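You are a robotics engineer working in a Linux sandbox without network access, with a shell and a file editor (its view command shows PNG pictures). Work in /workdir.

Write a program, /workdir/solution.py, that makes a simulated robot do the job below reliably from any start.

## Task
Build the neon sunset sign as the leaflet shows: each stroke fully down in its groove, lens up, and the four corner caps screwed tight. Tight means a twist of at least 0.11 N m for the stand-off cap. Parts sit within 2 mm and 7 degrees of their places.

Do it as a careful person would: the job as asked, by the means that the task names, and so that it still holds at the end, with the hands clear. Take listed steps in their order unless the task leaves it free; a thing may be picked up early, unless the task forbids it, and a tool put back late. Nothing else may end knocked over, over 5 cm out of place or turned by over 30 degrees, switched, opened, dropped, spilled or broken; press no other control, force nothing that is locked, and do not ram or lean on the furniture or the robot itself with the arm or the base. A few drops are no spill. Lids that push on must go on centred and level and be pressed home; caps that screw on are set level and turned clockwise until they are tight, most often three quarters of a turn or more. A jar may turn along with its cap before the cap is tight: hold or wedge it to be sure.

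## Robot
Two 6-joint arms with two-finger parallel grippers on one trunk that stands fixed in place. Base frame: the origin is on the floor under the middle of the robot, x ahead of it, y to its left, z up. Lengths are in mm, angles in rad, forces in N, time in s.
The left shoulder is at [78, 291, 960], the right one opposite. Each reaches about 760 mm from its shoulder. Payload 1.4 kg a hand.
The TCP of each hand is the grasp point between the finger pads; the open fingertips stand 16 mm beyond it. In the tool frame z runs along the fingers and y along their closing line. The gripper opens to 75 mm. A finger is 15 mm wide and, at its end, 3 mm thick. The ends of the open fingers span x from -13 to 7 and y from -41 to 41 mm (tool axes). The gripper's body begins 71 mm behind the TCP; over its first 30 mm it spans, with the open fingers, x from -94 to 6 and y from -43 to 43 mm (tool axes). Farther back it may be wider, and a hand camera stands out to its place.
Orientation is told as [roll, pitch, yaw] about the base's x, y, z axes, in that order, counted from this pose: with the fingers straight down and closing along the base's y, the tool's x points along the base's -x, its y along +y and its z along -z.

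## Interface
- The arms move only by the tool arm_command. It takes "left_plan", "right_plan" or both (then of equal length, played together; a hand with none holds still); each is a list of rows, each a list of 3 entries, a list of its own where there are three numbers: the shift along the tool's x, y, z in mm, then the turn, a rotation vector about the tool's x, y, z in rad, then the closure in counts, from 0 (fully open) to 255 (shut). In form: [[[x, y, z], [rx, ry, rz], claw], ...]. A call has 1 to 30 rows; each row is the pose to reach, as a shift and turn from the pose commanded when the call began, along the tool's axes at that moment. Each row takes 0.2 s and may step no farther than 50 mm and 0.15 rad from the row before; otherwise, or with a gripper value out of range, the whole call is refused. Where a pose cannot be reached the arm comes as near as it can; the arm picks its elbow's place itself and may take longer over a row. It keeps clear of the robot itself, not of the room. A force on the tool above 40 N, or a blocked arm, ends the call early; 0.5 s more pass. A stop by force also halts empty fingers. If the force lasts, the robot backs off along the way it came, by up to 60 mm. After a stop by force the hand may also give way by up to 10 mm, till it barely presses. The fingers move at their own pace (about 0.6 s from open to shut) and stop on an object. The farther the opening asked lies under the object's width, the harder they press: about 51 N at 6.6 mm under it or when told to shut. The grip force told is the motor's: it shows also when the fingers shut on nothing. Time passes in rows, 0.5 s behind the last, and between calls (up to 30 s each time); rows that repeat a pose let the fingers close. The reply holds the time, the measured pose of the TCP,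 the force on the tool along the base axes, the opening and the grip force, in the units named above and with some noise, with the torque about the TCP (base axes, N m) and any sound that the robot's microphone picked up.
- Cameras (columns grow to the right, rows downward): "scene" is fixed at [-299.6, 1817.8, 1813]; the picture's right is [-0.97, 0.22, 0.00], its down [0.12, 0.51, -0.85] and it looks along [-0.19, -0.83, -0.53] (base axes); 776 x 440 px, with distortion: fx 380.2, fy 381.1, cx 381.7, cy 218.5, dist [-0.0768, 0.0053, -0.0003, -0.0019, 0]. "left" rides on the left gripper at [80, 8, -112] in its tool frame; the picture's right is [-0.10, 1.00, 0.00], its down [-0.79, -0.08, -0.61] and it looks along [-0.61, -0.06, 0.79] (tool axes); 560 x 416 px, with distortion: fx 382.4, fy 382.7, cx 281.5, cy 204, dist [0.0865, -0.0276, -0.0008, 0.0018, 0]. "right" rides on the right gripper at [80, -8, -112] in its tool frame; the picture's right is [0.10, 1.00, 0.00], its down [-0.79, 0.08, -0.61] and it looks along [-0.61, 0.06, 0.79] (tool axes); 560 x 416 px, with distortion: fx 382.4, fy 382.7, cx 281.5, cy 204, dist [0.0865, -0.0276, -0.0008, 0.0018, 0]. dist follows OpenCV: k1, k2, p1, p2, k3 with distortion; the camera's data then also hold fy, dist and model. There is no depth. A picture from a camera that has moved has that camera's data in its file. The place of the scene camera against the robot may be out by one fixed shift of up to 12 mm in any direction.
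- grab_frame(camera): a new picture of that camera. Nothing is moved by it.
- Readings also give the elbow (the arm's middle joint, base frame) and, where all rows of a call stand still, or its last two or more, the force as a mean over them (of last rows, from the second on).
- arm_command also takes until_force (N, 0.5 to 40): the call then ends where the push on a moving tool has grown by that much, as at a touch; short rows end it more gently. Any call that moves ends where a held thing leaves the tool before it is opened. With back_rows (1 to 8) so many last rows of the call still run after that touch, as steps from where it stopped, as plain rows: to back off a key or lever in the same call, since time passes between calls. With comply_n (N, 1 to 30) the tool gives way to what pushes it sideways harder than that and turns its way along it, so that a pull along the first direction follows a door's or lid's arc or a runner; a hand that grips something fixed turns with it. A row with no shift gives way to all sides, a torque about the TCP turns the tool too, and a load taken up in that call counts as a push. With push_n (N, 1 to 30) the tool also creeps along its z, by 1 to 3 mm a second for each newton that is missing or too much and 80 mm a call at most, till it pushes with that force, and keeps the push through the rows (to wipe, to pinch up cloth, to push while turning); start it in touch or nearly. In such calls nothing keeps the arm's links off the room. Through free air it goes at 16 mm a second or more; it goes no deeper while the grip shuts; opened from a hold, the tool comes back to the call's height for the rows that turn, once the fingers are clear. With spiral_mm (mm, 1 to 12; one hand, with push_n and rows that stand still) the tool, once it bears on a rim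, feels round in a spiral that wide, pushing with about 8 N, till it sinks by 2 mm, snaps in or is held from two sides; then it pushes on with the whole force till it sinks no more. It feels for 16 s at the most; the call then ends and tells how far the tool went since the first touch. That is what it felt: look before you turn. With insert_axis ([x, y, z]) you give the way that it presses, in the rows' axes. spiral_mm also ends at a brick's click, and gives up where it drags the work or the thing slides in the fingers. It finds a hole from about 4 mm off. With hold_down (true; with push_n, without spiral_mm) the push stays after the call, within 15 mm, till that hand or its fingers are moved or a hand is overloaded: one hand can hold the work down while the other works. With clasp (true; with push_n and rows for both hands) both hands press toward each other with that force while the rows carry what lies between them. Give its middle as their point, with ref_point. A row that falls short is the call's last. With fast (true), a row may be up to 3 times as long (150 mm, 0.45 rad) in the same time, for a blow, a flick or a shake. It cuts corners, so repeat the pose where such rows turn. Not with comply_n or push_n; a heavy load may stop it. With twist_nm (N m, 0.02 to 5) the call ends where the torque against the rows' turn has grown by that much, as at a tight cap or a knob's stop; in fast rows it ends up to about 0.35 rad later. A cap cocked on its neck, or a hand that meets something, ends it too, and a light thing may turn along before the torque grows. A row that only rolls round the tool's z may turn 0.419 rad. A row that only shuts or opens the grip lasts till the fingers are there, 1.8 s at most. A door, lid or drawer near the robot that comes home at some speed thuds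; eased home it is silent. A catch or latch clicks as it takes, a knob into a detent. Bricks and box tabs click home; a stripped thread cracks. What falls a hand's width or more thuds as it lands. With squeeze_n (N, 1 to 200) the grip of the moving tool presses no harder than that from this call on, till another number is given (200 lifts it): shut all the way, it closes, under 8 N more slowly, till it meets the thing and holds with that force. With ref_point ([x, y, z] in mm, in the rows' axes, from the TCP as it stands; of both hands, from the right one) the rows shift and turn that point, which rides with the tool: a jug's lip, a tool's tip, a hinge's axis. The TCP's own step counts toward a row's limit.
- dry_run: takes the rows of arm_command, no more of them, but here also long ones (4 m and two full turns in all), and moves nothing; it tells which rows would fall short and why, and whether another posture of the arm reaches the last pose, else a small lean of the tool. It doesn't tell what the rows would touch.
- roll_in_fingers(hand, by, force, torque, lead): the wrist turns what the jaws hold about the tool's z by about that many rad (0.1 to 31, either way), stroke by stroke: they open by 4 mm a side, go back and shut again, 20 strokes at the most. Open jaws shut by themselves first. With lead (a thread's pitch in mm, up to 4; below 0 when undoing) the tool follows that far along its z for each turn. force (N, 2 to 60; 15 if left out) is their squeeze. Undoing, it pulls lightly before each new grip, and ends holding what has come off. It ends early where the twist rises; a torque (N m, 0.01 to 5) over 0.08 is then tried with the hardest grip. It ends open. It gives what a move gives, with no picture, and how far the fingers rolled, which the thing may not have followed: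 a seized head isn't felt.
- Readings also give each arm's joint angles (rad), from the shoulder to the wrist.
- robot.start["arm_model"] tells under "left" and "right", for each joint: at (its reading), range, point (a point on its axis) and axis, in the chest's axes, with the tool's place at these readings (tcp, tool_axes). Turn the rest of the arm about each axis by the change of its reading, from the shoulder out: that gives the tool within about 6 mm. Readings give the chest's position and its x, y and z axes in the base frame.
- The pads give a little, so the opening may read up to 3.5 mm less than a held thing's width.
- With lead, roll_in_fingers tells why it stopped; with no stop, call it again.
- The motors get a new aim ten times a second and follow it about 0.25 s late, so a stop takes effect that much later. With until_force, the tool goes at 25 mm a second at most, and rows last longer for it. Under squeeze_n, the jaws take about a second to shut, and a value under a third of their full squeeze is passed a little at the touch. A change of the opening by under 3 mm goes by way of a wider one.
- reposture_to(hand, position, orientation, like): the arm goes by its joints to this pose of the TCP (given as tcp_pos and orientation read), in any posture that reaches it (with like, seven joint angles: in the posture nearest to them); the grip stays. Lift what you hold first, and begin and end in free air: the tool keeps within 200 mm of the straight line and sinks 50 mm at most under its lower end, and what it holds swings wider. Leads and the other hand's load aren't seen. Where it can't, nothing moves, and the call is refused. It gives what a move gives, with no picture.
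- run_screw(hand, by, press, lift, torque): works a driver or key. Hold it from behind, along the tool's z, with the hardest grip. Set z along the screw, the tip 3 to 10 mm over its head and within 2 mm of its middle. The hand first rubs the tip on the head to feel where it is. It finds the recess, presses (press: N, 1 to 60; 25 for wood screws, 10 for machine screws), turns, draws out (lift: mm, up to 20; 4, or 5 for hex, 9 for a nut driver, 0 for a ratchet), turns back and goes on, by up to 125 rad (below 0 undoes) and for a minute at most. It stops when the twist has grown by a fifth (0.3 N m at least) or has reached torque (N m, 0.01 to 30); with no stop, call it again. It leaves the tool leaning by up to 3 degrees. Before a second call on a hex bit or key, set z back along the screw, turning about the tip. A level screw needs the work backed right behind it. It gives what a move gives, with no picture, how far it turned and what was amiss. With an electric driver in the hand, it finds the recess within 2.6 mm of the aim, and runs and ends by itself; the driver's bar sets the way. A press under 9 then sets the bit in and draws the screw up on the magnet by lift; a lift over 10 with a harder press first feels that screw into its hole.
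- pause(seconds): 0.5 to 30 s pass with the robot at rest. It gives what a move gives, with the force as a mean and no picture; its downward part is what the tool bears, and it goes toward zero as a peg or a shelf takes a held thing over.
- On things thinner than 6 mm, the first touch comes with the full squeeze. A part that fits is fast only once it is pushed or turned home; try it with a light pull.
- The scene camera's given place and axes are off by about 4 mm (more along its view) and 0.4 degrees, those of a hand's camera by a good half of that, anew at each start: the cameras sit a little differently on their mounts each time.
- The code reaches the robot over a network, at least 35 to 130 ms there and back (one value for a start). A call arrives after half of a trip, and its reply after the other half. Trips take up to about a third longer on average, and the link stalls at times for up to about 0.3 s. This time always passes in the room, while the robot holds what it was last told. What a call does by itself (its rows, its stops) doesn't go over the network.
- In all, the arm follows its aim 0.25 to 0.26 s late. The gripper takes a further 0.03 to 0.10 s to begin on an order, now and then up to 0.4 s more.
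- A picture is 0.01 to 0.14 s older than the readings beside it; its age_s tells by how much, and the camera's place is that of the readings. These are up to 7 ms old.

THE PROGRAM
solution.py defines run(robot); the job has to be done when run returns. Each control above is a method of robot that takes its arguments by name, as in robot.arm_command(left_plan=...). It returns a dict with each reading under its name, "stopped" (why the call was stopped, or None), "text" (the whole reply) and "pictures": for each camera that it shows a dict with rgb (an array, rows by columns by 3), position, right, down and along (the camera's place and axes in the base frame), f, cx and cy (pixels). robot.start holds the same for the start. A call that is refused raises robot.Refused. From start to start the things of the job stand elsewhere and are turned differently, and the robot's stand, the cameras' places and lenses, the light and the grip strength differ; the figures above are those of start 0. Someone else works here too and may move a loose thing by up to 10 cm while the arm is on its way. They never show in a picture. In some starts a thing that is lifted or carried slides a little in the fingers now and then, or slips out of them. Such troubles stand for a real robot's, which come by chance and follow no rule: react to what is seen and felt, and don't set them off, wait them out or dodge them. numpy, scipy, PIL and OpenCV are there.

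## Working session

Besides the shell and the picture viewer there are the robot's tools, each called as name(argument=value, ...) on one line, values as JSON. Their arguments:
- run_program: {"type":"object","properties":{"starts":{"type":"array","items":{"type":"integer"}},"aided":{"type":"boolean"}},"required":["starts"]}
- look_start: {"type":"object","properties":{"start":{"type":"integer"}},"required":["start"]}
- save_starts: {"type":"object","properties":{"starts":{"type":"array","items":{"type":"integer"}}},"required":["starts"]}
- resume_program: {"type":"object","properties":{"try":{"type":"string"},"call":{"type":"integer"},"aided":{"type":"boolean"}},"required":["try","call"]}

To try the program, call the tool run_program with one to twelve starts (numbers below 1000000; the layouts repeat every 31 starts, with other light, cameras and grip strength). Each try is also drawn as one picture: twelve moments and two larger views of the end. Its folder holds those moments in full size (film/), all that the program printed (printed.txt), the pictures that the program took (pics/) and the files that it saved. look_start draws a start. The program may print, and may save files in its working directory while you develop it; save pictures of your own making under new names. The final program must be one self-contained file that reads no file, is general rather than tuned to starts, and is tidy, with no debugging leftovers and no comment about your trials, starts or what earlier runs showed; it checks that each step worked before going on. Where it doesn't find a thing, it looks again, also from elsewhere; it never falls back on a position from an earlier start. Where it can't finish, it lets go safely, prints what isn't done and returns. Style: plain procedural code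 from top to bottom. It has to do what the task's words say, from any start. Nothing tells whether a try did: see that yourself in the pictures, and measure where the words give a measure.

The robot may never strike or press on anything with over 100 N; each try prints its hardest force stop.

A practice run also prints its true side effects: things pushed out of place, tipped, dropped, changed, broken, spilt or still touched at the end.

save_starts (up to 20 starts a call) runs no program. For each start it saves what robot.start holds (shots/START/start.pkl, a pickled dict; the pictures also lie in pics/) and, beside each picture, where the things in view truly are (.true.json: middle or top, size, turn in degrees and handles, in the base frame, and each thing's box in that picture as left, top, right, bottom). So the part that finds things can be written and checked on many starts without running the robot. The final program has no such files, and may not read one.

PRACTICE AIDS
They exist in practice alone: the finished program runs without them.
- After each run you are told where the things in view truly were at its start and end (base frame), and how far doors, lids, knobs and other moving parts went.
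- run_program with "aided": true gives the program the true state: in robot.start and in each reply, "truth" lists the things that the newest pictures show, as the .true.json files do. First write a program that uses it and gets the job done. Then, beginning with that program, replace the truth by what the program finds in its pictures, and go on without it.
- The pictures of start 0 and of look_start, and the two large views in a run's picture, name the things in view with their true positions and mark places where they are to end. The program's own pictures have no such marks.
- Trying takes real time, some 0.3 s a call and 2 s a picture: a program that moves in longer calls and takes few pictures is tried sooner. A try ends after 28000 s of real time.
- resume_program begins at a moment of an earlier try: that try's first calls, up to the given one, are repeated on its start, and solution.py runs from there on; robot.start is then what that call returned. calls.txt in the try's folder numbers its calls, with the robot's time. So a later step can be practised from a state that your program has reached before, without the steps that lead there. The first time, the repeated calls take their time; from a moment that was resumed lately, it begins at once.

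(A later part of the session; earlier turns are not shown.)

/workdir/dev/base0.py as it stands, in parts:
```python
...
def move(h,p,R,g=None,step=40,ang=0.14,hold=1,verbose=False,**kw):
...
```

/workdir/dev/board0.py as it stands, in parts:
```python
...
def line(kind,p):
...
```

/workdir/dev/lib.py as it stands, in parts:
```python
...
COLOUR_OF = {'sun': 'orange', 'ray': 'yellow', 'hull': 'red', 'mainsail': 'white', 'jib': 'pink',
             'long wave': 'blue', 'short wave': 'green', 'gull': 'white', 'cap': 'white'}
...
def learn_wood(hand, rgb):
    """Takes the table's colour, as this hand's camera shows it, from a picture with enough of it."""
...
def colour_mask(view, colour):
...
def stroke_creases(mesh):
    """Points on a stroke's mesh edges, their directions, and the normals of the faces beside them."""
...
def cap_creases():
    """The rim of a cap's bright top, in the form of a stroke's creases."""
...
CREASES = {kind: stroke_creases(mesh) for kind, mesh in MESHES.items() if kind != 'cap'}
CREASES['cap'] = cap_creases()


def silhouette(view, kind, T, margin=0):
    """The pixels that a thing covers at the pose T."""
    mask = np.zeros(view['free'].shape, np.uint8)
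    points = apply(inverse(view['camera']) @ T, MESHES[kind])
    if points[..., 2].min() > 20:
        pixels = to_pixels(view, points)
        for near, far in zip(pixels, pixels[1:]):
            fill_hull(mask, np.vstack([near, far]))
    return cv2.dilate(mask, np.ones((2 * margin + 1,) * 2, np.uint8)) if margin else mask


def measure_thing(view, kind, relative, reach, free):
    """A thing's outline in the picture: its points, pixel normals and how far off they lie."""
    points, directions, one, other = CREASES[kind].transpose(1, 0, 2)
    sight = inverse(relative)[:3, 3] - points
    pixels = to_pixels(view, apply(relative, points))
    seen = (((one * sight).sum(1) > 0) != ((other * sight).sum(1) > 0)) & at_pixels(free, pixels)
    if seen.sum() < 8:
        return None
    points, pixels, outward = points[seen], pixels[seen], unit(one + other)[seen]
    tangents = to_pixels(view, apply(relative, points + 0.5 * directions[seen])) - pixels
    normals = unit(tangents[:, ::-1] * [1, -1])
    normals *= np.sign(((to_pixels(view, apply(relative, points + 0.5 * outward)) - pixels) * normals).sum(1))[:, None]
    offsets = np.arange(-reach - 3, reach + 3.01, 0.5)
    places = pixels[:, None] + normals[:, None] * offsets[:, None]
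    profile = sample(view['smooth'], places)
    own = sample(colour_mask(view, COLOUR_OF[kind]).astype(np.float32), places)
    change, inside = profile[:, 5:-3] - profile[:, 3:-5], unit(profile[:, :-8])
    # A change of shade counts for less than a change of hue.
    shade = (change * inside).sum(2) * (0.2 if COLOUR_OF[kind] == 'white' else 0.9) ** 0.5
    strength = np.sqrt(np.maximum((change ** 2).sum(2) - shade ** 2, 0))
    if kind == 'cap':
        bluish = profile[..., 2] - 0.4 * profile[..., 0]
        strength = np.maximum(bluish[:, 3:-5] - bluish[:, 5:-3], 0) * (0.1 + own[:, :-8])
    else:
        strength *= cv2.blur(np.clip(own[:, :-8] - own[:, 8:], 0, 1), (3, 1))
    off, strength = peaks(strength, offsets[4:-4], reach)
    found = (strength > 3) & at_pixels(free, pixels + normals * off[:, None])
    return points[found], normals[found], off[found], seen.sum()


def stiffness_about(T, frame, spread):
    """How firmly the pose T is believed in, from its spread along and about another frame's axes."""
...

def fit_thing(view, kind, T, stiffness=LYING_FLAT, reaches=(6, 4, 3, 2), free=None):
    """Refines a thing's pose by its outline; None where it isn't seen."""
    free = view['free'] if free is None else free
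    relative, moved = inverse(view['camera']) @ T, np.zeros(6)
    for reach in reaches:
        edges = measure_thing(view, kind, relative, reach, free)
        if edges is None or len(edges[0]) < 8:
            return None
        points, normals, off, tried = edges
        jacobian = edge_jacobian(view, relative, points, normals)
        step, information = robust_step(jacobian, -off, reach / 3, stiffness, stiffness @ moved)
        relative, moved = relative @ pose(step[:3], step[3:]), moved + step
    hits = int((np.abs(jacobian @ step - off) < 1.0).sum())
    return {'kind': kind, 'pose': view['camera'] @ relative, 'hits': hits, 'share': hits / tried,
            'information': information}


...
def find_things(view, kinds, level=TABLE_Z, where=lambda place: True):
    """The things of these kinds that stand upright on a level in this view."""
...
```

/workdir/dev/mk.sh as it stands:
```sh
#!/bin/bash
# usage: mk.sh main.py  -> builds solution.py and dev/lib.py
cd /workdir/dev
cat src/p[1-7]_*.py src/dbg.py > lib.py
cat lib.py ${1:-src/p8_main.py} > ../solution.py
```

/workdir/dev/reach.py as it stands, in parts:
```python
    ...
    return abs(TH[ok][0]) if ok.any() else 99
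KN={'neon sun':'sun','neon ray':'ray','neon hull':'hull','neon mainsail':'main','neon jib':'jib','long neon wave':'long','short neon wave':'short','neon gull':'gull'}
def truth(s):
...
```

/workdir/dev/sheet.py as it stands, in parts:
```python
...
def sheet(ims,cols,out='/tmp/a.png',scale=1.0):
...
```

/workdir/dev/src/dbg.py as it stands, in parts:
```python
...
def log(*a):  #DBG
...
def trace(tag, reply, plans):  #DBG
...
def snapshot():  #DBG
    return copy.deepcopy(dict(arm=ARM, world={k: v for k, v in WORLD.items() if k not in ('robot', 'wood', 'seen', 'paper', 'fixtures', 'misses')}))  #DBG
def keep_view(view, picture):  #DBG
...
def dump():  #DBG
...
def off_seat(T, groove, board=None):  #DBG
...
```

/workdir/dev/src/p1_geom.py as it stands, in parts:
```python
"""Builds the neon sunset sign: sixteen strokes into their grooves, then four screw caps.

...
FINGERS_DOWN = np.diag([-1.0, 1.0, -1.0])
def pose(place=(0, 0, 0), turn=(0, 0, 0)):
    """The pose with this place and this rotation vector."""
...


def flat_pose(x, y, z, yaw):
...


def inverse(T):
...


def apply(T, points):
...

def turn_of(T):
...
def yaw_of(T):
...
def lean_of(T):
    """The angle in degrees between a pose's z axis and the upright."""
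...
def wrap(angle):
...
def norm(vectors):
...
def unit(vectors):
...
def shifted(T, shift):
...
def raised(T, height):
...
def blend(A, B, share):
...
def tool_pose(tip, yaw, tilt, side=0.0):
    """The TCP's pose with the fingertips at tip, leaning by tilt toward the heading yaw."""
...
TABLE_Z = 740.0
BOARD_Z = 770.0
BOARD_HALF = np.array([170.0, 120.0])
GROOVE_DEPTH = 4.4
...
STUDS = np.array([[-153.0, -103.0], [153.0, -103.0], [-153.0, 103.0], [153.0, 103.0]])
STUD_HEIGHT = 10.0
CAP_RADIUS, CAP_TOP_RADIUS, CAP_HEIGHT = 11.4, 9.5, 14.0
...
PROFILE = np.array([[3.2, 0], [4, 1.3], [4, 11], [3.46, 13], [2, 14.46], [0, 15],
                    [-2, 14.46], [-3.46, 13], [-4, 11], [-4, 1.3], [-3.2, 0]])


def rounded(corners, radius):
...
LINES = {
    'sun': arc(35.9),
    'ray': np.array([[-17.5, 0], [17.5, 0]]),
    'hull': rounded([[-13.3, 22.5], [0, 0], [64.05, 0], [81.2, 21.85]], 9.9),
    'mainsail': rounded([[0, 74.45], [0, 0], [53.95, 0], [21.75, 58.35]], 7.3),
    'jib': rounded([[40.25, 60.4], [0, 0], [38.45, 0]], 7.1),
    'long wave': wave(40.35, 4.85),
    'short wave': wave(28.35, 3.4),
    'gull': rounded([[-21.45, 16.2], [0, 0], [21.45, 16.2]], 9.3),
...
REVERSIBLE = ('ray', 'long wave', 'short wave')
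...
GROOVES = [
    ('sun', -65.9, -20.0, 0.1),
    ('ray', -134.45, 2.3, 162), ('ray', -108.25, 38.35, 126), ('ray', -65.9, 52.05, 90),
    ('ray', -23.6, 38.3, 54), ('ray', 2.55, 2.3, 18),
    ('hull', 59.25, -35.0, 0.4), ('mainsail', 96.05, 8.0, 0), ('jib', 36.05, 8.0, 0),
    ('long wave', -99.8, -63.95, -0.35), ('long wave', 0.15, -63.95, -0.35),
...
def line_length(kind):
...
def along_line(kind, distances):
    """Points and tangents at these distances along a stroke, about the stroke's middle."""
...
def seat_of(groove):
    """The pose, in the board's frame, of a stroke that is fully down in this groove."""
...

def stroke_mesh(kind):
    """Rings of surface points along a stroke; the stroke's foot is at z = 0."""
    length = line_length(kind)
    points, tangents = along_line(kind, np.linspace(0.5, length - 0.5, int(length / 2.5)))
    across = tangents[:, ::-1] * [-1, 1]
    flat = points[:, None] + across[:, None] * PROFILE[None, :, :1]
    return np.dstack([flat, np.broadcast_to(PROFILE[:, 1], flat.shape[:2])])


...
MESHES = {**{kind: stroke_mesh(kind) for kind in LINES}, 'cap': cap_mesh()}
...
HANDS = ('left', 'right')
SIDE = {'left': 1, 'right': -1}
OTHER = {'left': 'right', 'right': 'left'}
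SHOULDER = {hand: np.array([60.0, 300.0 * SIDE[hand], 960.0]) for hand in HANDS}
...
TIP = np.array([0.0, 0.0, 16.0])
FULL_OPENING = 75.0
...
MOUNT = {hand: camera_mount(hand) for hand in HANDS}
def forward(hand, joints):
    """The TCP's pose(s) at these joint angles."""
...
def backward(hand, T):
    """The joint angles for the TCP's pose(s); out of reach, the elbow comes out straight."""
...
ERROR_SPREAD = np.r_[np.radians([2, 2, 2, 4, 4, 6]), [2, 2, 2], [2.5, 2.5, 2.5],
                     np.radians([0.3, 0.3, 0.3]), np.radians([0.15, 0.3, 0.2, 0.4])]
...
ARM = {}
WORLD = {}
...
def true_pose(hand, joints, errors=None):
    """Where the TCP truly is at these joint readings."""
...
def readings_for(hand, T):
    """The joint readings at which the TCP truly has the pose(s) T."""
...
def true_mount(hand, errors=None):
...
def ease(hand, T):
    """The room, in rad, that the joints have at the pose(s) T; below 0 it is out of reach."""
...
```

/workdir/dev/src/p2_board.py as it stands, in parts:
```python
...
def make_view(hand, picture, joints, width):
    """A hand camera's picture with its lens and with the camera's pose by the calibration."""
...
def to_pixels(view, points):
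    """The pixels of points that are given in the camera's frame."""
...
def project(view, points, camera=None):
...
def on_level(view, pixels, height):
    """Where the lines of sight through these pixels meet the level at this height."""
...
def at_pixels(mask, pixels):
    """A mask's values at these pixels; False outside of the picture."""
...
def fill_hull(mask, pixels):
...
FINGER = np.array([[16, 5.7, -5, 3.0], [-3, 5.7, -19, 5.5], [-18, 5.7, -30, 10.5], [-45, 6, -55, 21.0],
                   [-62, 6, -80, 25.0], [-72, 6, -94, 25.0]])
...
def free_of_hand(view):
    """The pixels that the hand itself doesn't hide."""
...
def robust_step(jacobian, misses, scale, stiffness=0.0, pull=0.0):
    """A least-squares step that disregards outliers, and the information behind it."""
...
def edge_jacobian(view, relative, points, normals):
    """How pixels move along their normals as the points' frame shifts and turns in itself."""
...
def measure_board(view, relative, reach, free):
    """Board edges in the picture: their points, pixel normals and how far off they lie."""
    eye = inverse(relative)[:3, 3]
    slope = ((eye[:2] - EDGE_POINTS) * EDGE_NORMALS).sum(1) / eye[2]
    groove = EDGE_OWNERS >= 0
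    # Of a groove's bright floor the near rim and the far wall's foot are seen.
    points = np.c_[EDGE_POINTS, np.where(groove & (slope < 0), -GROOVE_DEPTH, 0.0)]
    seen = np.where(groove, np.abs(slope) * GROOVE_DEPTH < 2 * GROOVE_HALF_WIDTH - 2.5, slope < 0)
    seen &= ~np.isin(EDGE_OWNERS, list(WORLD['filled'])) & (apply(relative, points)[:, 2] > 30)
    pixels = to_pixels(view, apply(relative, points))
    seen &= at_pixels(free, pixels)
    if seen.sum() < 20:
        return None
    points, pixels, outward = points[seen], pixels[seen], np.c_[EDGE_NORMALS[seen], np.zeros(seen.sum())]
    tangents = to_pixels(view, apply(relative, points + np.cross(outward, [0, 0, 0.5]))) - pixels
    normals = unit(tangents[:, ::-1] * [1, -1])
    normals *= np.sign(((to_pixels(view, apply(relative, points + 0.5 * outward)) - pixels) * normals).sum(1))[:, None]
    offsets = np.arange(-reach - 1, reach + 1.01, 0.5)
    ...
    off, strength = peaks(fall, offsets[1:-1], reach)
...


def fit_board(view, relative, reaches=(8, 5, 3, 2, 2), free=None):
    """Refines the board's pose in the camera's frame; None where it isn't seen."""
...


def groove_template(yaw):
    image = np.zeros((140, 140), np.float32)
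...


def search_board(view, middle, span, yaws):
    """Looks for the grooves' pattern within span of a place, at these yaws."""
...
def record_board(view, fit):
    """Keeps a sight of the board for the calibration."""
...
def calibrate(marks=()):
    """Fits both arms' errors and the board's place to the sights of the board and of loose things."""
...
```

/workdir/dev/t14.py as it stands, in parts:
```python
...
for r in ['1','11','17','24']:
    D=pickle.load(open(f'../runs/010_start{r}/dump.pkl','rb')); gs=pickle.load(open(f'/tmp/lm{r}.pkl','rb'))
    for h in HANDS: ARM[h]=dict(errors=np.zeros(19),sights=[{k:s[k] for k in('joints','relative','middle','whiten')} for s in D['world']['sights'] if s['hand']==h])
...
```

```bash
cd /workdir/dev; python - <<'EOF'
s=open('src/p1_geom.py').read()
s=s.replace('''def stroke_mesh(kind):
    """Rings of surface points along a stroke; the stroke's foot is at z = 0."""''','''def stroke_mesh(kind, profile=PROFILE):
    """Rings of surface points along a stroke; the stroke's foot is at z = 0."""''')
s=s.replace("across[:, None] * PROFILE[None, :, :1]","across[:, None] * profile[None, :, :1]").replace("np.broadcast_to(PROFILE[:, 1], flat.shape[:2])","np.broadcast_to(profile[:, 1], flat.shape[:2])")
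s=s.replace("STUD_HEIGHT = 10.0","STUD_HEIGHT = 9.7")
s=s.replace("""[-3.46, 13], [-4, 11], [-4, 1.3], [-3.2, 0]])
""","""[-3.46, 13], [-4, 11], [-4, 1.3], [-3.2, 0]])
SUNK_PROFILE = np.vstack([[[3.9, 3.7], [4, 3.9]], PROFILE[2:-2], [[-4, 3.9], [-3.9, 3.7]]])
""")
open('src/p1_geom.py','w').write(s)

s=open('src/p2_board.py').read()
i=s.index("def fit_board("); j=s.index("def groove_template")
s=s[:i]+'''ANYWHERE = np.diag([0.002] * 3 + [100.0] * 3)


def fit_board(view, relative, reaches=(8, 5, 3, 2, 2), free=None, stiffness=None):
    """Refines the board's pose in the camera's frame by its edges and its strokes; None if unseen."""
    free = view['free'] if free is None else free
    bare, moved = free.copy(), np.zeros(6)
    for groove in WORLD['filled']:
        bare[silhouette(view, GROOVES[groove][0], view['camera'] @ relative @ seat_of(groove), 3) > 0] = 0
    for reach in reaches:
        found = [measure_board(view, relative, reach, bare)]
        for groove in WORLD['filled']:
            seat = seat_of(groove)
            edges = measure_thing(view, GROOVES[groove][0], relative @ seat, reach, free, sunk=True)
            found.append(edges and (apply(seat, edges[0][::2]), edges[1][::2], edges[2][::2], edges[3] / 2))
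        found = [edges for edges in found if edges]
        if sum(len(edges[0]) for edges in found) < 20:
            return None
        points, normals, off = (np.concatenate([edges[k] for edges in found]) for k in range(3))
        jacobian = edge_jacobian(view, relative, points, normals)
        step, information = robust_step(jacobian, -off, max(reach / 5, 0.6), ANYWHERE if stiffness is None else stiffness,
                                        0 if stiffness is None else stiffness @ moved)
        relative, moved = relative @ pose(step[:3], step[3:]), moved + step
    hits = int((np.abs(jacobian @ step - off) < 0.8).sum())
    return {'relative': relative, 'information': information, 'hits': hits,
            'share': hits / sum(edges[3] for edges in found)}


'''+s[j:]
s=s.replace("if seen.sum() < 20:\n        return None","if seen.sum() < 5:\n        return None")
open('src/p2_board.py','w').write(s)

s=open('src/p3_parts.py').read()
s=s.replace("""CREASES['cap'] = cap_creases()
""","""CREASES['cap'] = cap_creases()
SUNK_CREASES = {kind: stroke_creases(stroke_mesh(kind, SUNK_PROFILE)) for kind in LINES}
""")
s=s.replace("def measure_thing(view, kind, relative, reach, free):","def measure_thing(view, kind, relative, reach, free, sunk=False):")
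s=s.replace("points, directions, one, other = CREASES[kind].transpose","points, directions, one, other = (SUNK_CREASES if sunk else CREASES)[kind].transpose")
s=s.replace("reaches=(6, 4, 3, 2), free=None):","reaches=(6, 4, 3, 2), free=None, sunk=False):").replace("edges = measure_thing(view, kind, relative, reach, free)\n","edges = measure_thing(view, kind, relative, reach, free, sunk)\n")
s=s.replace("""    if points[..., 2].min() > 20:
        pixels = to_pixels(view, points)
""","""    pixels = to_pixels(view, points)
    if points[..., 2].min() > 20 and at_pixels(view['free'], pixels).any():
""")
open('src/p3_parts.py','w').write(s)
EOF
cat > src/p4_motion.py <<'EOF'

# ---------------------------------------------------------------- moving

SHUT = 255
JOINT_LAG = np.radians([0.14, 0.33, 0.28, 0.28, 0.32, 0.2])


def claw_for(width):
    return int(np.clip(round(SHUT * (1 - width / FULL_OPENING)), 0, SHUT))


def take_readings(reply):
    for hand in HANDS:
        T = pose(reply[hand + '_tcp_pos'])
        T[:3, :3] = Rotation.from_euler('xyz', reply[hand + '_orientation']).as_matrix() @ FINGERS_DOWN
        ARM[hand].update(read=T, joints=backward(hand, T), width=reply[hand + '_width'])
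    WORLD['time'] = reply['t']  #DBG
    WORLD['reply'] = {k: v for k, v in reply.items() if k not in ('pictures', 'truth')}  #DBG


def tool(hand):
    """Where the TCP is."""
    return true_pose(hand, ARM[hand]['joints'])


def aim(hand):
    """Where the TCP was last told to be."""
    return true_pose(hand, backward(hand, ARM[hand]['aim']))


def within_a_row(A, B):
    step = inverse(A) @ B
    return max(norm(step[:3, 3]) / 48, norm(turn_of(step)) / 0.14)


def drive(hand, path, claw=None, **options):
    """Plays a list of true poses; True where it ran to its end."""
    arm = ARM[hand]
    arm['claw'] = arm['claw'] if claw is None else claw
    aims, rows = [arm['aim']] + list(forward(hand, readings_for(hand, np.array(path)))), []
    for A, B in zip(aims, aims[1:]):
        count = max(1, math.ceil(within_a_row(A, B)))
        rows += [blend(A, B, (i + 1) / count) for i in range(count)]
    while rows:
        steps = [inverse(arm['aim']) @ T for T in rows[:30]]
        count = next((i for i, step in enumerate(steps) if norm(turn_of(step)) > 2.0), len(steps))
        plan = [[step[:3, 3].tolist(), turn_of(step).tolist(), arm['claw']] for step in steps[:count]]
        arm['aim'], rows = rows[count - 1], rows[count:]
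        reply = WORLD['robot'].arm_command(**{hand + '_plan': plan}, **options)
        take_readings(reply)
        trace('drive', reply, plan)  #DBG
        if reply['stopped'] or 'out of reach' in reply['text']:
            log('STOPPED', reply['stopped'])  #DBG
            arm.update(aim=arm['read'], adrift=True)
            return False
    return True


def anchor(hand):
    """After a stop the arm's own aim isn't known; in free air this sets it anew."""
    arm = ARM[hand]
    if arm['adrift']:
        angles = Rotation.from_matrix(arm['aim'][:3, :3] @ FINGERS_DOWN).as_euler('xyz')
        reply = WORLD['robot'].reposture_to(hand=hand, position=arm['aim'][:3, 3].tolist(), orientation=angles.tolist(),
                                            like=np.insert(arm['joints'], 2, 0).tolist())
        take_readings(reply)
        trace('anchor', reply, None)  #DBG
        arm['adrift'] = False


def set_grip(hand, width):
    return drive(hand, [aim(hand)], claw_for(width))


def miss_of(hand, goal, point=TIP):
    """How far a point of the tool is from its place at the goal, and the turn that is left."""
    now = tool(hand)
    return apply(goal, point) - apply(now, point), turn_of(goal @ inverse(now))


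def nudge(hand, goal):
    """The aim that brings each joint, against its friction, to its angle at the goal."""
    now, wanted = ARM[hand]['joints'], readings_for(hand, goal)
    lag, way = backward(hand, ARM[hand]['aim']) - now, np.sign(wanted - now)
    lead = way * np.clip(lag * way, 0.75 * JOINT_LAG, 2 * JOINT_LAG)
    lead = np.where(np.abs(wanted - now) > 0.01, way * JOINT_LAG, lead)
    return true_pose(hand, np.where(np.abs(wanted - now) < 0.0004, now + 0.7 * lag, wanted + lead))


def settle(hand, goal, level, height, turn=0.006, tries=6):
    """Creeps up to a pose until it is within these distances of it, sideways and in height."""
    for attempt in range(tries + 1):
        shift, twist = miss_of(hand, goal)
        log('  settle', shift, np.degrees(twist), np.degrees(backward(hand, ARM[hand]['aim']) - ARM[hand]['joints']), np.degrees(readings_for(hand, goal) - ARM[hand]['joints']))  #DBG
        if norm(shift[:2]) < level and abs(shift[2]) < height and norm(twist) < turn:
            return True
        if attempt == tries:
            return False
        start, end = aim(hand), nudge(hand, goal)
        shares = (0.45, 0.75, 0.92, 1) if norm(shift) > 12 else (0.65, 1) if norm(shift) > 2.5 else (1,)
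        if not drive(hand, [blend(start, end, share) for share in shares]):
            return False


def look(hand):
    """A new view from this hand's camera."""
    reply = WORLD['robot'].grab_frame(camera=hand)
    view = make_view(hand, reply['pictures'][hand], ARM[hand]['joints'], ARM[hand]['width'])
    WORLD['truth'] = reply.get('truth')  #DBG
    keep_view(view, reply['pictures'][hand])  #DBG
    return view


def swing(hand, start, end):
    """Poses along the joints' own way from start to end, nowhere lower than the straight line."""
    first, last = readings_for(hand, start), readings_for(hand, end)
    fine = true_pose(hand, first + np.linspace(0, 1, 11)[:, None] * (last - first))
    count = math.ceil(10.5 * max(within_a_row(A, B) for A, B in zip(fine, fine[1:])) + 1e-6)
    shares = np.linspace(0, 1, count + 1)[1:]
    path = true_pose(hand, first + shares[:, None] * (last - first))
    path[:, 2, 3] = np.maximum(path[:, 2, 3], start[2, 3] + shares * (end[2, 3] - start[2, 3]))
    return list(path)
EOF
cat > src/p5_plan.py <<'EOF'

# ---------------------------------------------------------------- the map of the table

MAP_ORIGIN, MAP_CELL, MAP_SHAPE = np.array([100.0, -800.0]), 2.0, (800, 450)
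MAP_POINTS = np.dstack([*np.meshgrid(MAP_ORIGIN[0] + MAP_CELL * np.arange(MAP_SHAPE[1]),
                                     MAP_ORIGIN[1] + MAP_CELL * np.arange(MAP_SHAPE[0])),
                        np.full(MAP_SHAPE, TABLE_Z)])
LEAFLET_HEIGHT, LEAFLET_SLOPE, LEAFLET_DEPTH, CLUTTER_HEIGHT = 265.0, 2.0, 200.0, 45.0


def cells_of(points):
    return (points[..., :2] - MAP_ORIGIN) / MAP_CELL


def disc(radius):
    size = 2 * round(radius / MAP_CELL) + 1
    return cv2.getStructuringElement(cv2.MORPH_ELLIPSE, (size, size))


def board_footprint(board, margin=0.0):
    mask = np.zeros(MAP_SHAPE, np.uint8)
    corners = (BOARD_HALF + margin) * np.sign(STUDS)
    fill_hull(mask, cells_of(apply(board, np.c_[corners, np.zeros(4)])))
    return mask


def map_table(views):
    """Finds the table's top and what stands on it for good: the leaflet and other clutter."""
    seen, wood, white = np.zeros((3,) + MAP_SHAPE, np.float32)
    for view in views:
        eye, pixels = view['camera'][:3, 3], project(view, MAP_POINTS)
        shown = at_pixels(view['free'], pixels) & (norm(MAP_POINTS[..., :2] - eye[:2]) < 2.2 * (eye[2] - TABLE_Z))
        shown &= (MAP_POINTS - eye) @ view['camera'][:3, 2] > 0
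        seen += shown
        wood += shown & at_pixels(colour_mask(view, 'wood'), pixels)
        white += shown & at_pixels(colour_mask(view, 'white'), pixels)
    bare = cv2.morphologyEx(np.uint8(wood > 0), cv2.MORPH_OPEN, disc(12))
    table = np.zeros(MAP_SHAPE, np.uint8)
    fill_hull(table, np.argwhere(bare)[:, ::-1])
    hidden = np.uint8((seen > 0) & (wood == 0)) & (1 - board_footprint(WORLD['board'], 10))
    hidden = cv2.morphologyEx(cv2.morphologyEx(hidden, cv2.MORPH_CLOSE, disc(3)), cv2.MORPH_OPEN, disc(18))
    heights = np.float32(CLUTTER_HEIGHT * (hidden & table))
    count, labels = cv2.connectedComponents(hidden & table)
    for label in range(1, count):
        patch = labels == label
        if white[patch].sum() > 0.3 * seen[patch].sum() and patch.any(1).sum() * MAP_CELL > 150:
            behind = MAP_CELL * (np.arange(MAP_SHAPE[1]) - patch.argmax(1)[:, None])
            page = patch.any(1)[:, None] & (behind >= 0) & (behind < LEAFLET_DEPTH)
            heights[page] = np.minimum(20 + LEAFLET_SLOPE * behind[page], LEAFLET_HEIGHT)
    WORLD['fixtures'] = TABLE_Z + cv2.dilate(heights, disc(4))
    WORLD['table'] = table
    WORLD['unseen'] = np.uint8(seen == 0) & table


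def draw_thing(heights, kind, T):
    points = apply(T, MESHES[kind])
    corners, top = np.int32(np.rint(cells_of(points) * 16)), float(points[..., 2].max())
    for near, far in zip(corners, corners[1:]):
        cv2.fillConvexPoly(heights, cv2.convexHull(np.vstack([near, far])), top, shift=4)


def height_maps(without=None):
    """The heights of all that stands on the table: as they are, and widened for coarse checks."""
    board = WORLD['board']
    heights = np.maximum(WORLD['fixtures'], np.float32(BOARD_Z * board_footprint(board, 1)))
    for groove in WORLD['filled']:
        draw_thing(heights, GROOVES[groove][0], board @ seat_of(groove))
    for stud, place in enumerate(STUDS):
        radius, top = (CAP_RADIUS, CAP_HEIGHT + 4) if stud in WORLD['capped'] else (3, STUD_HEIGHT)
        cell = np.rint(cells_of(apply(board, [*place, 0]))).astype(int)
        cv2.circle(heights, cell.tolist(), round(radius / MAP_CELL), BOARD_Z + top, -1)
    for thing in WORLD['things']:
        if thing is not without:
            draw_thing(heights, thing['kind'], thing['pose'])
    return heights, cv2.dilate(heights, disc(8))


def box_points(low, high, spacing):
    """Points on the surface of a box."""
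    runs = [np.linspace(a, b, max(2, math.ceil((b - a) / spacing) + 1)) for a, b in zip(low, high)]
    grid = np.stack(np.meshgrid(*runs, indexing='ij'), -1).reshape(-1, 3)
    return grid[(np.isclose(grid, low) | np.isclose(grid, high)).any(1)]


def hand_points(hand, width):
    """Points on the hand at this opening: close together on the fingers' ends, sparse elsewhere."""
    def sections(levels, spacing):
        points = []
        for z in levels:
            front, back, thick = (np.interp(-z, -FINGER[:, 0], FINGER[:, k]) for k in (1, 2, 3))
            points += [(x, side * (width / 2 + y), z) for x in np.linspace(back, front, int((front - back) / spacing) + 2)
                       for y in (0, thick + 1) for side in (1, -1)]
        return np.array(points)

    y = 8 * SIDE[hand]
    return sections((16, 12, 7, 1, -6), 5), np.vstack([
        sections((-25, -45, -65), 25), box_points((-94, -50, -105), (8, 50, -71), 25),
        box_points((-80, -36, -200), (-8, 36, -130), 36), box_points((75, y - 13, -134), (100, y + 13, -108), 13),
        [(30, y, -110), (55, y, -112)]])


def clearance(maps, poses, points):
    """How high the hand stays, at the least, over all that is under it at these poses."""
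    gaps = []
    for heights, cloud, margin in zip(maps, points, (0, 4)):
        places = cloud @ np.swapaxes(poses[..., :3, :3], -1, -2) + poses[..., None, :3, 3]
        cells = np.rint(cells_of(places)).astype(int)
        under = heights[np.clip(cells[..., 1], 0, MAP_SHAPE[0] - 1), np.clip(cells[..., 0], 0, MAP_SHAPE[1] - 1)]
        gaps.append((places[..., 2] - under).min(-1) - margin)
    return np.minimum(*gaps)


# ---------------------------------------------------------------- getting about

CARRY_Z = 812.0


def within_reach(hand, T):
    """The pose T, drawn toward the shoulder as far as is needed to reach it."""
    inward = unit((SHOULDER[hand] - T[:3, 3]) * [1, 1, 0])
    for _ in range(12):
        if ease(hand, T) > 0.01:
            break
        T = shifted(T, 8 * inward)
    return T


def aloft(hand, T, level=CARRY_Z):
    """The pose T with the fingertips raised to at least this level."""
    return within_reach(hand, raised(T, max(0.0, level - apply(T, TIP)[2])))


def drawn_in(hand, T, distance):
    outward = (T[:3, 3] - SHOULDER[hand]) * [1, 1, 0]
    return shifted(T, -unit(outward) * np.clip(norm(outward) - 330, 0, distance))


def travel(hand, goal, claw=None):
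    """Goes up, over and down to the goal, round the leaflet if that is in the way."""
    maps, points = height_maps(), hand_points(hand, 40)
    start, end = aloft(hand, aim(hand)), aloft(hand, goal)
    if ARM[hand]['adrift']:
        drive(hand, [start])
        anchor(hand)
    ways = []
    for back, lift in ((0, 0), (0, 30), (60, 0), (130, 10), (220, 30)):
        stops = [start] + [within_reach(hand, raised(drawn_in(hand, T, back), lift)) for T in (start, end)
                           if back or lift] + [end]
        path = np.array([start] + [T for A, B in zip(stops, stops[1:]) for T in swing(hand, A, B)])
        path = np.array([within_reach(hand, T) for T in path])
        gap = clearance(maps, np.concatenate([path, (path[1:] + path[:-1]) / 2]), points).min()
        ways.append((min(gap, 18), -len(ways), list(path)))
        if gap >= 18:
            break
    path = max(ways)[2] + [blend(end, goal, 0.7), goal]
    return drive(hand, path, claw)


def polar_pose(hand, heading, radius, z, tilt):
    """The tool leaning away from its shoulder; headings count outward, in degrees."""
    angle = math.radians(heading) * SIDE[hand]
    place = SHOULDER[hand][:2] + radius * np.array([math.cos(angle), math.sin(angle)])
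    return tool_pose((*place, z), angle, math.radians(tilt))


def park(hand):
    rest = polar_pose(hand, 25, 190, 930, 5)
    return norm((tool(hand) - rest)[:3, 3]) < 30 or travel(hand, rest)


def view_pose(hand, point, distance, roll=0, tilt=0, side=0, maps=None):
    """A pose from which the camera sees this point well, or None; angles are in degrees."""
    heading = math.atan2(point[1] - SHOULDER[hand][1], point[0] - SHOULDER[hand][0])
    for lean in np.radians(tilt + np.array([0, 10, -10, 20, -20, 30])):
        T = pose(turn=(0, 0, heading)) @ pose(turn=(0, -lean, 0)) @ pose(turn=(math.radians(side), 0, 0))
        T[:3, :3] = T[:3, :3] @ pose(turn=(0, 0, math.radians(roll)))[:3, :3] @ FINGERS_DOWN
        sight = T[:3, :3] @ [-math.sin(0.45), 0, math.cos(0.45)]
        T = shifted(T, np.array(point) - sight * distance - T[:3, :3] @ MOUNT[hand][:3, 3])
        if ease(hand, T) > 0.03 and clearance(maps or height_maps(), T, hand_points(hand, 40)) > 15:
            return T
    return None


# ---------------------------------------------------------------- grasps

TILTS = np.radians([-24, -16, -8, 0, 8, 15, 22, 29, 35, 41, 46])
GRIP_HEIGHT = 4.6


def grasp_table(kind):
    """All grasps of an upright thing: the TCP's poses in its frame, their widths and their costs."""
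    if kind == 'cap':
        holds = [((0, 0), yaw, 2 * CAP_RADIUS, 0) for yaw in np.radians(np.arange(0, 180, 15))]
    else:
        length = line_length(kind)
        distances = length / 2 + 6 * np.arange(-int((length / 2 - 7) / 6), int((length / 2 - 7) / 6) + 1)
        places, tangents = along_line(kind, distances)
        bends = norm(along_line(kind, distances + 6)[1] - along_line(kind, distances - 6)[1])
        off_middle = norm(places - MESHES[kind][:, 5, :2].mean(0))
        holds = [(place, math.atan2(tangent[1], tangent[0]), 8.0, off / 25 + bend)
                 for place, tangent, bend, off in zip(places, tangents, bends, off_middle - off_middle.min()) if bend < 0.38]
        if kind == 'ray':
            holds.append(((0, 0), math.pi / 2, length - 1, 1.0))
    grasps = [(tool_pose((*place, GRIP_HEIGHT + 5.5 * abs(math.sin(tilt))), yaw + flip, tilt), width,
               cost + ((tilt - 0.1) / 0.55) ** 2)
              for place, yaw, width, cost in holds for flip in (0, math.pi) for tilt in TILTS]
    return dict(zip(('pose', 'width', 'cost'), map(np.array, zip(*grasps))))


GRASPS = {kind: grasp_table(kind) for kind in MESHES}
PICK_ROOM, RELEASE_ROOM = 11.0, 5.0


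def grasp_costs(hand, kind, T, maps, room, sink=0.0):
    """For each grasp, the cost of having the hand on the thing at the pose T; inf where it can't be."""
    table = GRASPS[kind]
    poses = T @ table['pose']
    slack = ease(hand, poses)
    costs = np.where(slack > 0, 0.03 / (np.maximum(slack, 0) + 0.02), np.inf)
    for width in np.unique(table['width']):
        chosen = np.isfinite(costs) & (table['width'] == width)
        if chosen.any():
            lifted = raised(poses[chosen], sink)
            fits = clearance(maps, lifted, hand_points(hand, width + room)) > 1
            roomy = clearance(maps, lifted, hand_points(hand, width + room + 6)) > 1
            costs[chosen] += np.where(fits, 0.6 * ~roomy, np.inf)
    return costs


def seats_for(groove):
    seat = WORLD['board'] @ seat_of(groove)
    return [seat, seat @ pose(turn=(0, 0, math.pi))] if GROOVES[groove][0] in REVERSIBLE else [seat]


def direct_plan(thing, targets, sink):
    """The cheapest hand, grasp and target with which a thing goes to a target in one move."""
    kind, maps, plans = thing['kind'], height_maps(without=thing), []
    for hand in HANDS:
        pick = GRASPS[kind]['cost'] + grasp_costs(hand, kind, thing['pose'], maps, PICK_ROOM)
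        for number, target in enumerate(targets):
            costs = pick + grasp_costs(hand, kind, target, maps, RELEASE_ROOM, sink)
            plans.append({'cost': costs.min(), 'hand': hand, 'grasp': costs.argmin(), 'target': number})
    best = min(plans, key=lambda plan: plan['cost'])
    return best if np.isfinite(best['cost']) else None
EOF
cat > src/p6_survey.py <<'EOF'

# ---------------------------------------------------------------- the survey

# Heading, radius, height and tilt of the hand for views of the whole table.
SURVEY = [(30, 130, 945, 8), (-5, 130, 945, 8), (-50, 170, 945, 10), (-32, 300, 955, 10), (-28, 410, 945, 14),
          (-3, 380, 950, 12), (24, 370, 950, 12), (10, 250, 950, 6)]
# Distance, roll, tilt, sideways lean and the place looked at, for the calibration's views of the board.
BOARD_VIEWS = [(280, -85, 25, 0, 0, 40), (200, -45, 15, -15, -40, 60), (200, 0, 35, 0, 30, -40),
               (220, 20, -5, 0, -60, 70), (270, 45, 25, 15, 0, 0), (220, 90, 20, 0, 0, 60), (180, -15, 10, 0, -40, 90)]


def begin(robot):
    WORLD.clear()
    WORLD.update(robot=robot, board=flat_pose(-900, 0, BOARD_Z, 0), filled=set(), capped=set(), things=[],
                 fixtures=np.full(MAP_SHAPE, TABLE_Z, np.float32))
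    for hand in HANDS:
        ARM[hand] = {'errors': np.zeros(len(ERROR_SPREAD)), 'sights': [], 'claw': 0, 'adrift': False,
                     'wood': np.array([166.0, 138.0, 99.0])}
        if hand in robot.start['pictures']:
            learn_wood(hand, robot.start['pictures'][hand]['rgb'])
    take_readings(robot.start)
    for hand in HANDS:
        ARM[hand]['aim'] = ARM[hand]['read']


def refreshed(view):
    """The view with its camera's pose by the newest calibration."""
    view['camera'] = true_pose(view['hand'], view['joints']) @ true_mount(view['hand'])
    view['free'] = free_of_hand(view)
    return view


def board_known():
    return WORLD['board'][0, 3] > 0


def sight_board(view):
    """Looks for the board in a view, and adds what is seen of it to the calibration."""
    board = WORLD['board']
    if board_known():
        fit = search_board(refreshed(view), board[:2, 3], 60, yaw_of(board) + np.radians(np.arange(-15, 16, 3)))
    else:
        fit = search_board(refreshed(view), (500, 0), 270, np.radians(np.arange(0, 360, 4)))
    if fit and fit['hits'] > (80 if board_known() else 150):
        if not board_known():
            WORLD['board'] = levelled(view['camera'] @ fit['relative'], BOARD_Z)
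        record_board(view, fit)
        calibrate()
    log('board', view['hand'], fit and (fit['hits'], round(fit['share'], 2)), WORLD['board'][:2, 3])  #DBG


def levelled(T, level):
    return flat_pose(T[0, 3], T[1, 3], level, yaw_of(T))


def off_board(view):
    """A test for places on the table that the board doesn't hide in this view."""
    def test(place):
        seen = apply(inverse(WORLD['board']), on_level(view, project(view, place), BOARD_Z)[0])
        return (np.abs(seen[:2]) > BOARD_HALF).any()
    return test


def on_open_table(place):
    cell = np.rint(cells_of(place)).astype(int)
    return at_pixels(WORLD['table'], cell) and not at_pixels(WORLD['fixtures'] > TABLE_Z + 42, cell)


def sightings(views):
    """The loose things in these views; each as a list of its sightings, the best one first."""
    fits, groups = [], []
    for view in views:
        beside_board = off_board(view)
        for fit in find_things(view, list(COLOUR_OF), where=lambda place: on_open_table(place) and beside_board(place)):
            fits.append(dict(fit, view=view))
    for fit in sorted(fits, key=lambda fit: -fit['score']):
        group = next((group for group in groups if norm((group[0]['pose'] - fit['pose'])[:2, 3]) < 22), None)
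        if group is None and fit['score'] > 0.5:
            groups.append([fit])
        elif group and group[0]['kind'] == fit['kind']:
            group.append(fit)
    return groups


def survey():
    """Finds the board, calibrates both arms on it, and finds all that lies on the table."""
    views = []
    for hand in HANDS:
        park(hand)
    for hand in HANDS:
        for heading, radius, z, tilt in SURVEY:
            travel(hand, polar_pose(hand, heading, radius, z, tilt), SHUT)
            views.append(look(hand))
            if heading < -20:
                sight_board(views[-1])
        for distance, roll, tilt, side, x, y in BOARD_VIEWS if board_known() else []:
            s = SIDE[hand]
            T = view_pose(hand, WORLD['board'][:3, 3] + [x, y * s, 0], distance, roll * s, tilt, side * s)
            if T is not None and travel(hand, T):
                views.append(look(hand))
                sight_board(views[-1])
        park(hand)
    map_table([refreshed(view) for view in views])
    groups = sightings(views)
    marks = []
    for number, group in enumerate(groups):
        for fit in group:
            if fit['score'] > 0.62 and fit['sight'] > 0.9:
                view, middle = fit['view'], apply(fit['pose'], [0, 0, CAP_HEIGHT if fit['kind'] == 'cap' else 8])
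                marks.append({'hand': view['hand'], 'joints': view['joints'], 'thing': number,
                              'line': apply(inverse(view['camera']), middle), 'height': middle[2]})
    calibrate(marks)
    WORLD['things'] = [{'kind': group[0]['kind'], 'pose': levelled(group[0]['pose'], TABLE_Z)} for group in groups]
    log('things', sorted((g[0]['kind'], g[0]['pose'][:2, 3].round().tolist(), round(float(g[0]['score']), 2), len(g)) for g in groups))  #DBG
    log('errors', *[ARM[h]['errors'] / ERROR_SPREAD for h in HANDS])  #DBG
EOF
cat > src/p7_work.py <<'EOF'

# ---------------------------------------------------------------- picking up

def refit(view, thing, height_spread=1.0):
    """A thing's pose as seen from close by; None if it isn't there."""
    stiffness = np.diag(1 / np.square([30, 30, height_spread, 0.003, 0.003, 1.0]))
    fit = fit_thing(view, thing['kind'], thing['pose'], stiffness, (10, 7, 5, 3, 2))
    if fit:
        log('  refit', thing['kind'], (fit['pose'] - thing['pose'])[:3, 3], math.degrees(wrap(yaw_of(fit['pose']) - yaw_of(thing['pose']))), fit['hits'], fit['share'])  #DBG
    return fit['pose'] if fit and fit['share'] > 0.5 else None


def see_grip(view, held, spread, free=None):
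    """Measures how the held thing lies in the fingers; False if it isn't seen there."""
    T = view['camera'] @ inverse(true_mount(view['hand']))
    expected = T @ held['grip']
    fit = fit_thing(view, held['kind'], expected, stiffness_about(expected, T @ pose(TIP - [0, 0, 4]), spread),
                    (7, 5, 3, 2, 2), free)
    if fit:
        d = inverse(expected) @ fit['pose']  #DBG
        log('  grip', d[:3, 3], np.degrees(turn_of(d)), fit['hits'], fit['share'])  #DBG
    if not fit or fit['share'] < 0.4:
        return False
    held['grip'] = inverse(T) @ fit['pose']
    return True


def pick(hand, thing, grasp):
    kind = thing['kind']
    hold, width = GRASPS[kind]['pose'][grasp], GRASPS[kind]['width'][grasp]
    travel(hand, within_reach(hand, raised(thing['pose'] @ hold, 40)), claw_for(width + PICK_ROOM))
    for height, level in ((14, 1.0), (0, 0.7)):
        seen = refit(look(hand), thing)
        if seen is None:
            return None
        thing['pose'] = seen
        settle(hand, raised(seen @ hold, height), level, 1.0 if not height else 3, 0.012)
    seen = refit(look(hand), thing, 0.5)
    set_grip(hand, 0)
    log('closed', ARM[hand]['width'], WORLD['reply'][hand + '_grasp_force'])  #DBG
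    held = {'kind': kind, 'grip': inverse(tool(hand)) @ seen}
    see_grip(look(hand), held, [2, 2, 0.7, 0.03, 0.03, 0.08])
    WORLD['things'] = [other for other in WORLD['things'] if other is not thing]
    ARM[hand]['held'] = held
    return held


# ---------------------------------------------------------------- setting a stroke in

def see_board(view, held=None, spread=(3, 3, 1.0, 0.004, 0.004, 0.02)):
    """Measures where the board lies as seen by this hand in this posture."""
    T = view['camera'] @ inverse(true_mount(view['hand']))
    free = view['free'] & (1 - silhouette(view, held['kind'], T @ held['grip'], 4)) if held else view['free']
    board = WORLD['board']
    near = pose(apply(T, TIP) * [1, 1, 0] + [0, 0, BOARD_Z])
    fit = fit_board(view, inverse(view['camera']) @ board, free=free, stiffness=stiffness_about(board, near, spread))
    if fit:
        d = inverse(near) @ view['camera'] @ fit['relative'] @ inverse(board) @ near  #DBG
        log('  board', d[:3, 3], np.degrees(turn_of(d)), fit['hits'], fit['share'])  #DBG
    if not fit or fit['hits'] < 30 or fit['share'] < 0.45:
        return False
    WORLD['board'] = view['camera'] @ fit['relative']
    return True


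def clear_of_grooves(view):
    """The free pixels less those of the empty grooves, whose floors look like a white stroke."""
    mask = view['free'].copy()
    for groove, (kind, *_) in enumerate(GROOVES):
        if groove not in WORLD['filled']:
            pixels = project(view, apply(WORLD['board'] @ seat_of(groove), MESHES[kind][:, [1, 9]] + [0, 0, 1]))
            if at_pixels(view['free'], pixels).any():
                cv2.fillPoly(mask, [np.int32(np.vstack([pixels[:, 0], pixels[::-1, 1]]))], 0)
    return mask


def insert(hand, held, groove, way):
    def goal(height):
        return raised(seats_for(groove)[way], GROOVE_DEPTH + height) @ inverse(held['grip'])

    WORLD['board'] = levelled(WORLD['board'], BOARD_Z)
    travel(hand, within_reach(hand, goal(25)))
    view = look(hand)
    see_grip(view, held, [2, 0.5, 2, 0.02, 0.08, 0.03])
    see_board(view, held)
    settle(hand, goal(5), 1.0, 2)
    view = look(hand)
    see_grip(view, held, [0.5, 0.3, 0.5, 0.01, 0.02, 0.01])
    see_board(view, held, (0.5, 0.5, 0.4, 0.002, 0.002, 0.003))
    settle(hand, goal(1.5), 0.35, 1.0, 0.005)
    log('above', off_seat(tool(hand) @ held['grip'], groove))  #DBG
    for depth in (-2, -5, -9):
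        start, end = aim(hand), nudge(hand, goal(depth))
        drive(hand, [blend(start, end, 0.5), end])
        log('down', depth, off_seat(tool(hand) @ held['grip'], groove), WORLD['reply'][hand + '_force'])  #DBG
    view = look(hand)
    set_grip(hand, ARM[hand]['width'] + RELEASE_ROOM)
    log('released', off_seat(tool(hand) @ held['grip'], groove), ARM[hand]['width'])  #DBG
    ARM[hand]['held'] = None
    drive(hand, [raised(tool(hand), 8), raised(tool(hand), 30)])
    view = look(hand)
    see_board(view, {'kind': held['kind'], 'grip': inverse(tool(hand)) @ seats_for(groove)[0]})
    fit = fit_thing(view, held['kind'], seats_for(groove)[0], np.diag(1 / np.square([3, 3, 3, 0.1, 0.1, 0.1])), sunk=True)
    log('RESULT', groove, fit and off_seat(fit['pose'], groove), fit and fit['share'])  #DBG
    WORLD['filled'].add(groove)
EOF
cat > x_first.py <<'EOF'
def work(robot):
    begin(robot)
    survey()
    for groove, (kind, *_) in enumerate(GROOVES):
        plans = [(direct_plan(t, seats_for(groove), 2), t) for t in WORLD['things'] if t['kind'] == kind]
        plans = [p for p in plans if p[0]]
        if not plans: log('NO PLAN', groove); continue
        plan, thing = min(plans, key=lambda p: p[0]['cost'])
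        hand = plan['hand']
        log('PLAN', groove, kind, hand, plan['cost'], thing['pose'][:2, 3], 'tilt', 180 - lean_of(GRASPS[kind]['pose'][plan['grasp']]), GRASPS[kind]['width'][plan['grasp']])
        park(OTHER[hand])
        held = pick(hand, thing, plan['grasp'])
        if held: insert(hand, held, groove, plan['target'])
def run(robot):
    t0=time.time()
    try: work(robot)
    finally: print('real', time.time()-t0); dump()
EOF
./mk.sh x_first.py
cat > ld.py <<'EOF'
import lib,glob,pickle,cv2,numpy as np,json,re,copy
from lib import *
from sheet import sheet
np.set_printoptions(linewidth=200,suppress=True)
lib.log=lambda *a: print(*[np.round(x, 2).tolist() if isinstance(x, (np.ndarray, float, np.floating)) else x for x in a])
def load(run):
    d=glob.glob(f'/workdir/runs/{run}')[0]
    D=pickle.load(open(d+'/dump.pkl','rb'))
    D['files']=[f for f in sorted(glob.glob(d+'/pics/*.png'),key=lambda f:int(f.split('/')[-1].split('_')[0])) if '/000_' not in f]
    ARM.clear(); ARM.update(copy.deepcopy(D['arm'])); WORLD.clear(); WORLD.update(copy.deepcopy(D['world'])); D['dir']=d
    return D
def getview(D,i,final=False):
    v=D['views'][i]; pic=dict(v['picture']); pic['rgb']=cv2.imread(D['files'][i])[...,::-1]
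    if not final:
        s=copy.deepcopy(v['state']); ARM.update(s['arm']); WORLD.update(s['world'])
    w=make_view(v['hand'],pic,v['joints'],v['width']); w['n']=i
    return w
def bgr(view): return view['rgb'][...,::-1].copy()
def crop(view,c,r,z,gamma=1.0):
    M=np.array([[z,0,-z*(c[0]-r[0])],[0,z,-z*(c[1]-r[1])]],float)
    im=cv2.warpAffine(bgr(view),M,(int(2*r[0]*z),int(2*r[1]*z)),flags=cv2.INTER_CUBIC)
    im=(255*(im/255.)**gamma).astype(np.uint8)
    return im,lambda p:(np.asarray(p)-np.array(c)+r)*z
def dots(im,P,col=(0,255,255),r=1):
    for p in np.reshape(P,(-1,2)):
        if abs(p).max()<5000: cv2.circle(im,(int(p[0]*8),int(p[1]*8)),int(r*8),col,-1,cv2.LINE_AA,3)
def draw(im,v,kind,T,f=lambda p:p,col=(0,255,255),r=1,sunk=False):
    rel=inverse(v['camera'])@T; p,d,a,b=(SUNK_CREASES if sunk else CREASES)[kind].transpose(1,0,2); s=inverse(rel)[:3,3]-p
    dots(im,f(to_pixels(v,apply(rel,p[((a*s).sum(1)>0)!=((b*s).sum(1)>0)]))),col,r)
KN={'neon sun':'sun','neon ray':'ray','neon hull':'hull','neon mainsail':'mainsail','neon jib':'jib','long neon wave':'long wave','short neon wave':'short wave','neon gull':'gull','stand-off cap':'cap'}
def truth(s):
    th={}
    for c in ['scene','left','right']:
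        for t in json.load(open(f'/workdir/shots/{int(s)%31}/pics/000_{c}.true.json'))['things']: th[(t['name'],tuple(t['centre']))]=t
    return list(th.values())
def show(D,idx,cols=4,scale=0.85,zoom=None):
    ims=[]
    for i in idx:
        im=cv2.imread(D['files'][i])
        if zoom: im=cv2.resize(im[max(0,150-zoom*3//4):150+zoom*3//4,280-zoom:280+zoom],None,fx=280/zoom,fy=280/zoom,interpolation=cv2.INTER_CUBIC)
        cv2.putText(im,'v%d'%i,(5,im.shape[0]-8),0,0.7,(0,255,255),2); ims.append(im)
    sheet(ims,cols,scale=scale)
EOF
sed -i "s/'wood', 'seen', 'paper', 'fixtures', 'misses'/'table', 'unseen', 'fixtures', 'misses', 'reply', 'truth', 'views'/" src/dbg.py; ./mk.sh x_first.py
cat > fake.py <<'EOF'
# kinematic stand-in for the robot, to catch slips in the code before a real try
from ld import *
import sys,runpy
class Fake:
    class Refused(Exception): pass
    def __init__(s,n):
        s.start=pickle.load(open(f'../shots/{n}/start.pkl','rb')); s.r=dict(s.start); s.T={}
        for h in HANDS:
            T=pose(s.r[h+'_tcp_pos']); T[:3,:3]=Rotation.from_euler('xyz',s.r[h+'_orientation']).as_matrix()@FINGERS_DOWN; s.T[h]=T
    def arm_command(s,**k):
        for h in HANDS:
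            if h+'_plan' in k:
                p=k[h+'_plan']; prev=np.eye(4)
                for r in p:
                    T=pose(r[0],r[1]); d=inverse(prev)@T; assert norm(d[:3,3])<=50 and norm(turn_of(d))<=.15; prev=T
                s.T[h]=s.T[h]@T; s.r[h+'_tcp_pos']=s.T[h][:3,3].tolist(); s.r[h+'_orientation']=Rotation.from_matrix(s.T[h][:3,:3]@FINGERS_DOWN).as_euler('xyz').tolist(); s.r[h+'_width']=75*(1-p[-1][2]/255)
        s.r['t']+=.2*len(p)+.5; s.r['text']=''; s.r['stopped']=None; return s.r
    def grab_frame(s,camera): return {'pictures':{camera:s.start['pictures'][camera]}}
if __name__=='__main__':
    R=Fake(19); begin(R)
    for h in HANDS:
        park(h); print([round(float(ease(h,polar_pose(h,*p))),2) for p in SURVEY])
        for p in SURVEY: travel(h,polar_pose(h,*p),SHUT); look(h)
    print(R.r['t'],{k:len(g['cost']) for k,g in GRASPS.items()},[len(p) for p in hand_points('left',20)])
    T=truth(24); b=[t for t in T if 'board' in t['name']][0]; WORLD['board']=flat_pose(*b['centre'][:2],770,math.radians(b['yaw']))
    WORLD['things']=[{'kind':KN[t['name']],'pose':flat_pose(*t['centre'][:2],740,math.radians(t['yaw']))} for t in T if t['name'] in KN]
    import time; t0=time.time()
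    for g,(kind,*_) in enumerate(GROOVES):
        print(g,kind,[(lambda p:p and round(float(p['cost']),1))(direct_plan(t,seats_for(g),2)) for t in WORLD['things'] if t['kind']==kind]); WORLD['filled'].add(g)
    print(time.time()-t0)
EOF
python fake.py
```

```text
[0.23, 0.23, 0.27, 0.36, 0.37, 0.35, 0.37, 0.32]
[0.23, 0.23, 0.27, 0.36, 0.37, 0.35, 0.37, 0.32]
34.599999999999994 {'sun': 374, 'ray': 88, 'hull': 286, 'mainsail': 506, 'jib': 264, 'long wave': 242, 'short wave': 66, 'gull': 88, 'cap': 264} [104, 180]
0 sun [0.9]
1 ray [0.2, 0.2, 0.3, 2.1, 0.3]
2 ray [0.5, 0.6, 0.4, None, 0.4]
3 ray [0.5, 0.8, 0.3, 2.1, 0.3]
4 ray [0.5, 0.8, 0.2, 2.1, 0.2]
5 ray [0.5, 0.8, 0.1, 2.1, 0.1]
6 hull [2.3]
7 mainsail [None]
8 jib [0.1]
9 long wave [0.2, None, 0.1]
10 long wave [0.4, None, 0.4]
11 long wave [1.1, None, 1.1]
12 short wave [0.2, 0.3]
13 short wave [0.2, 0.5]
14 gull [None]
15 gull [1.0]
0.661038875579834
```

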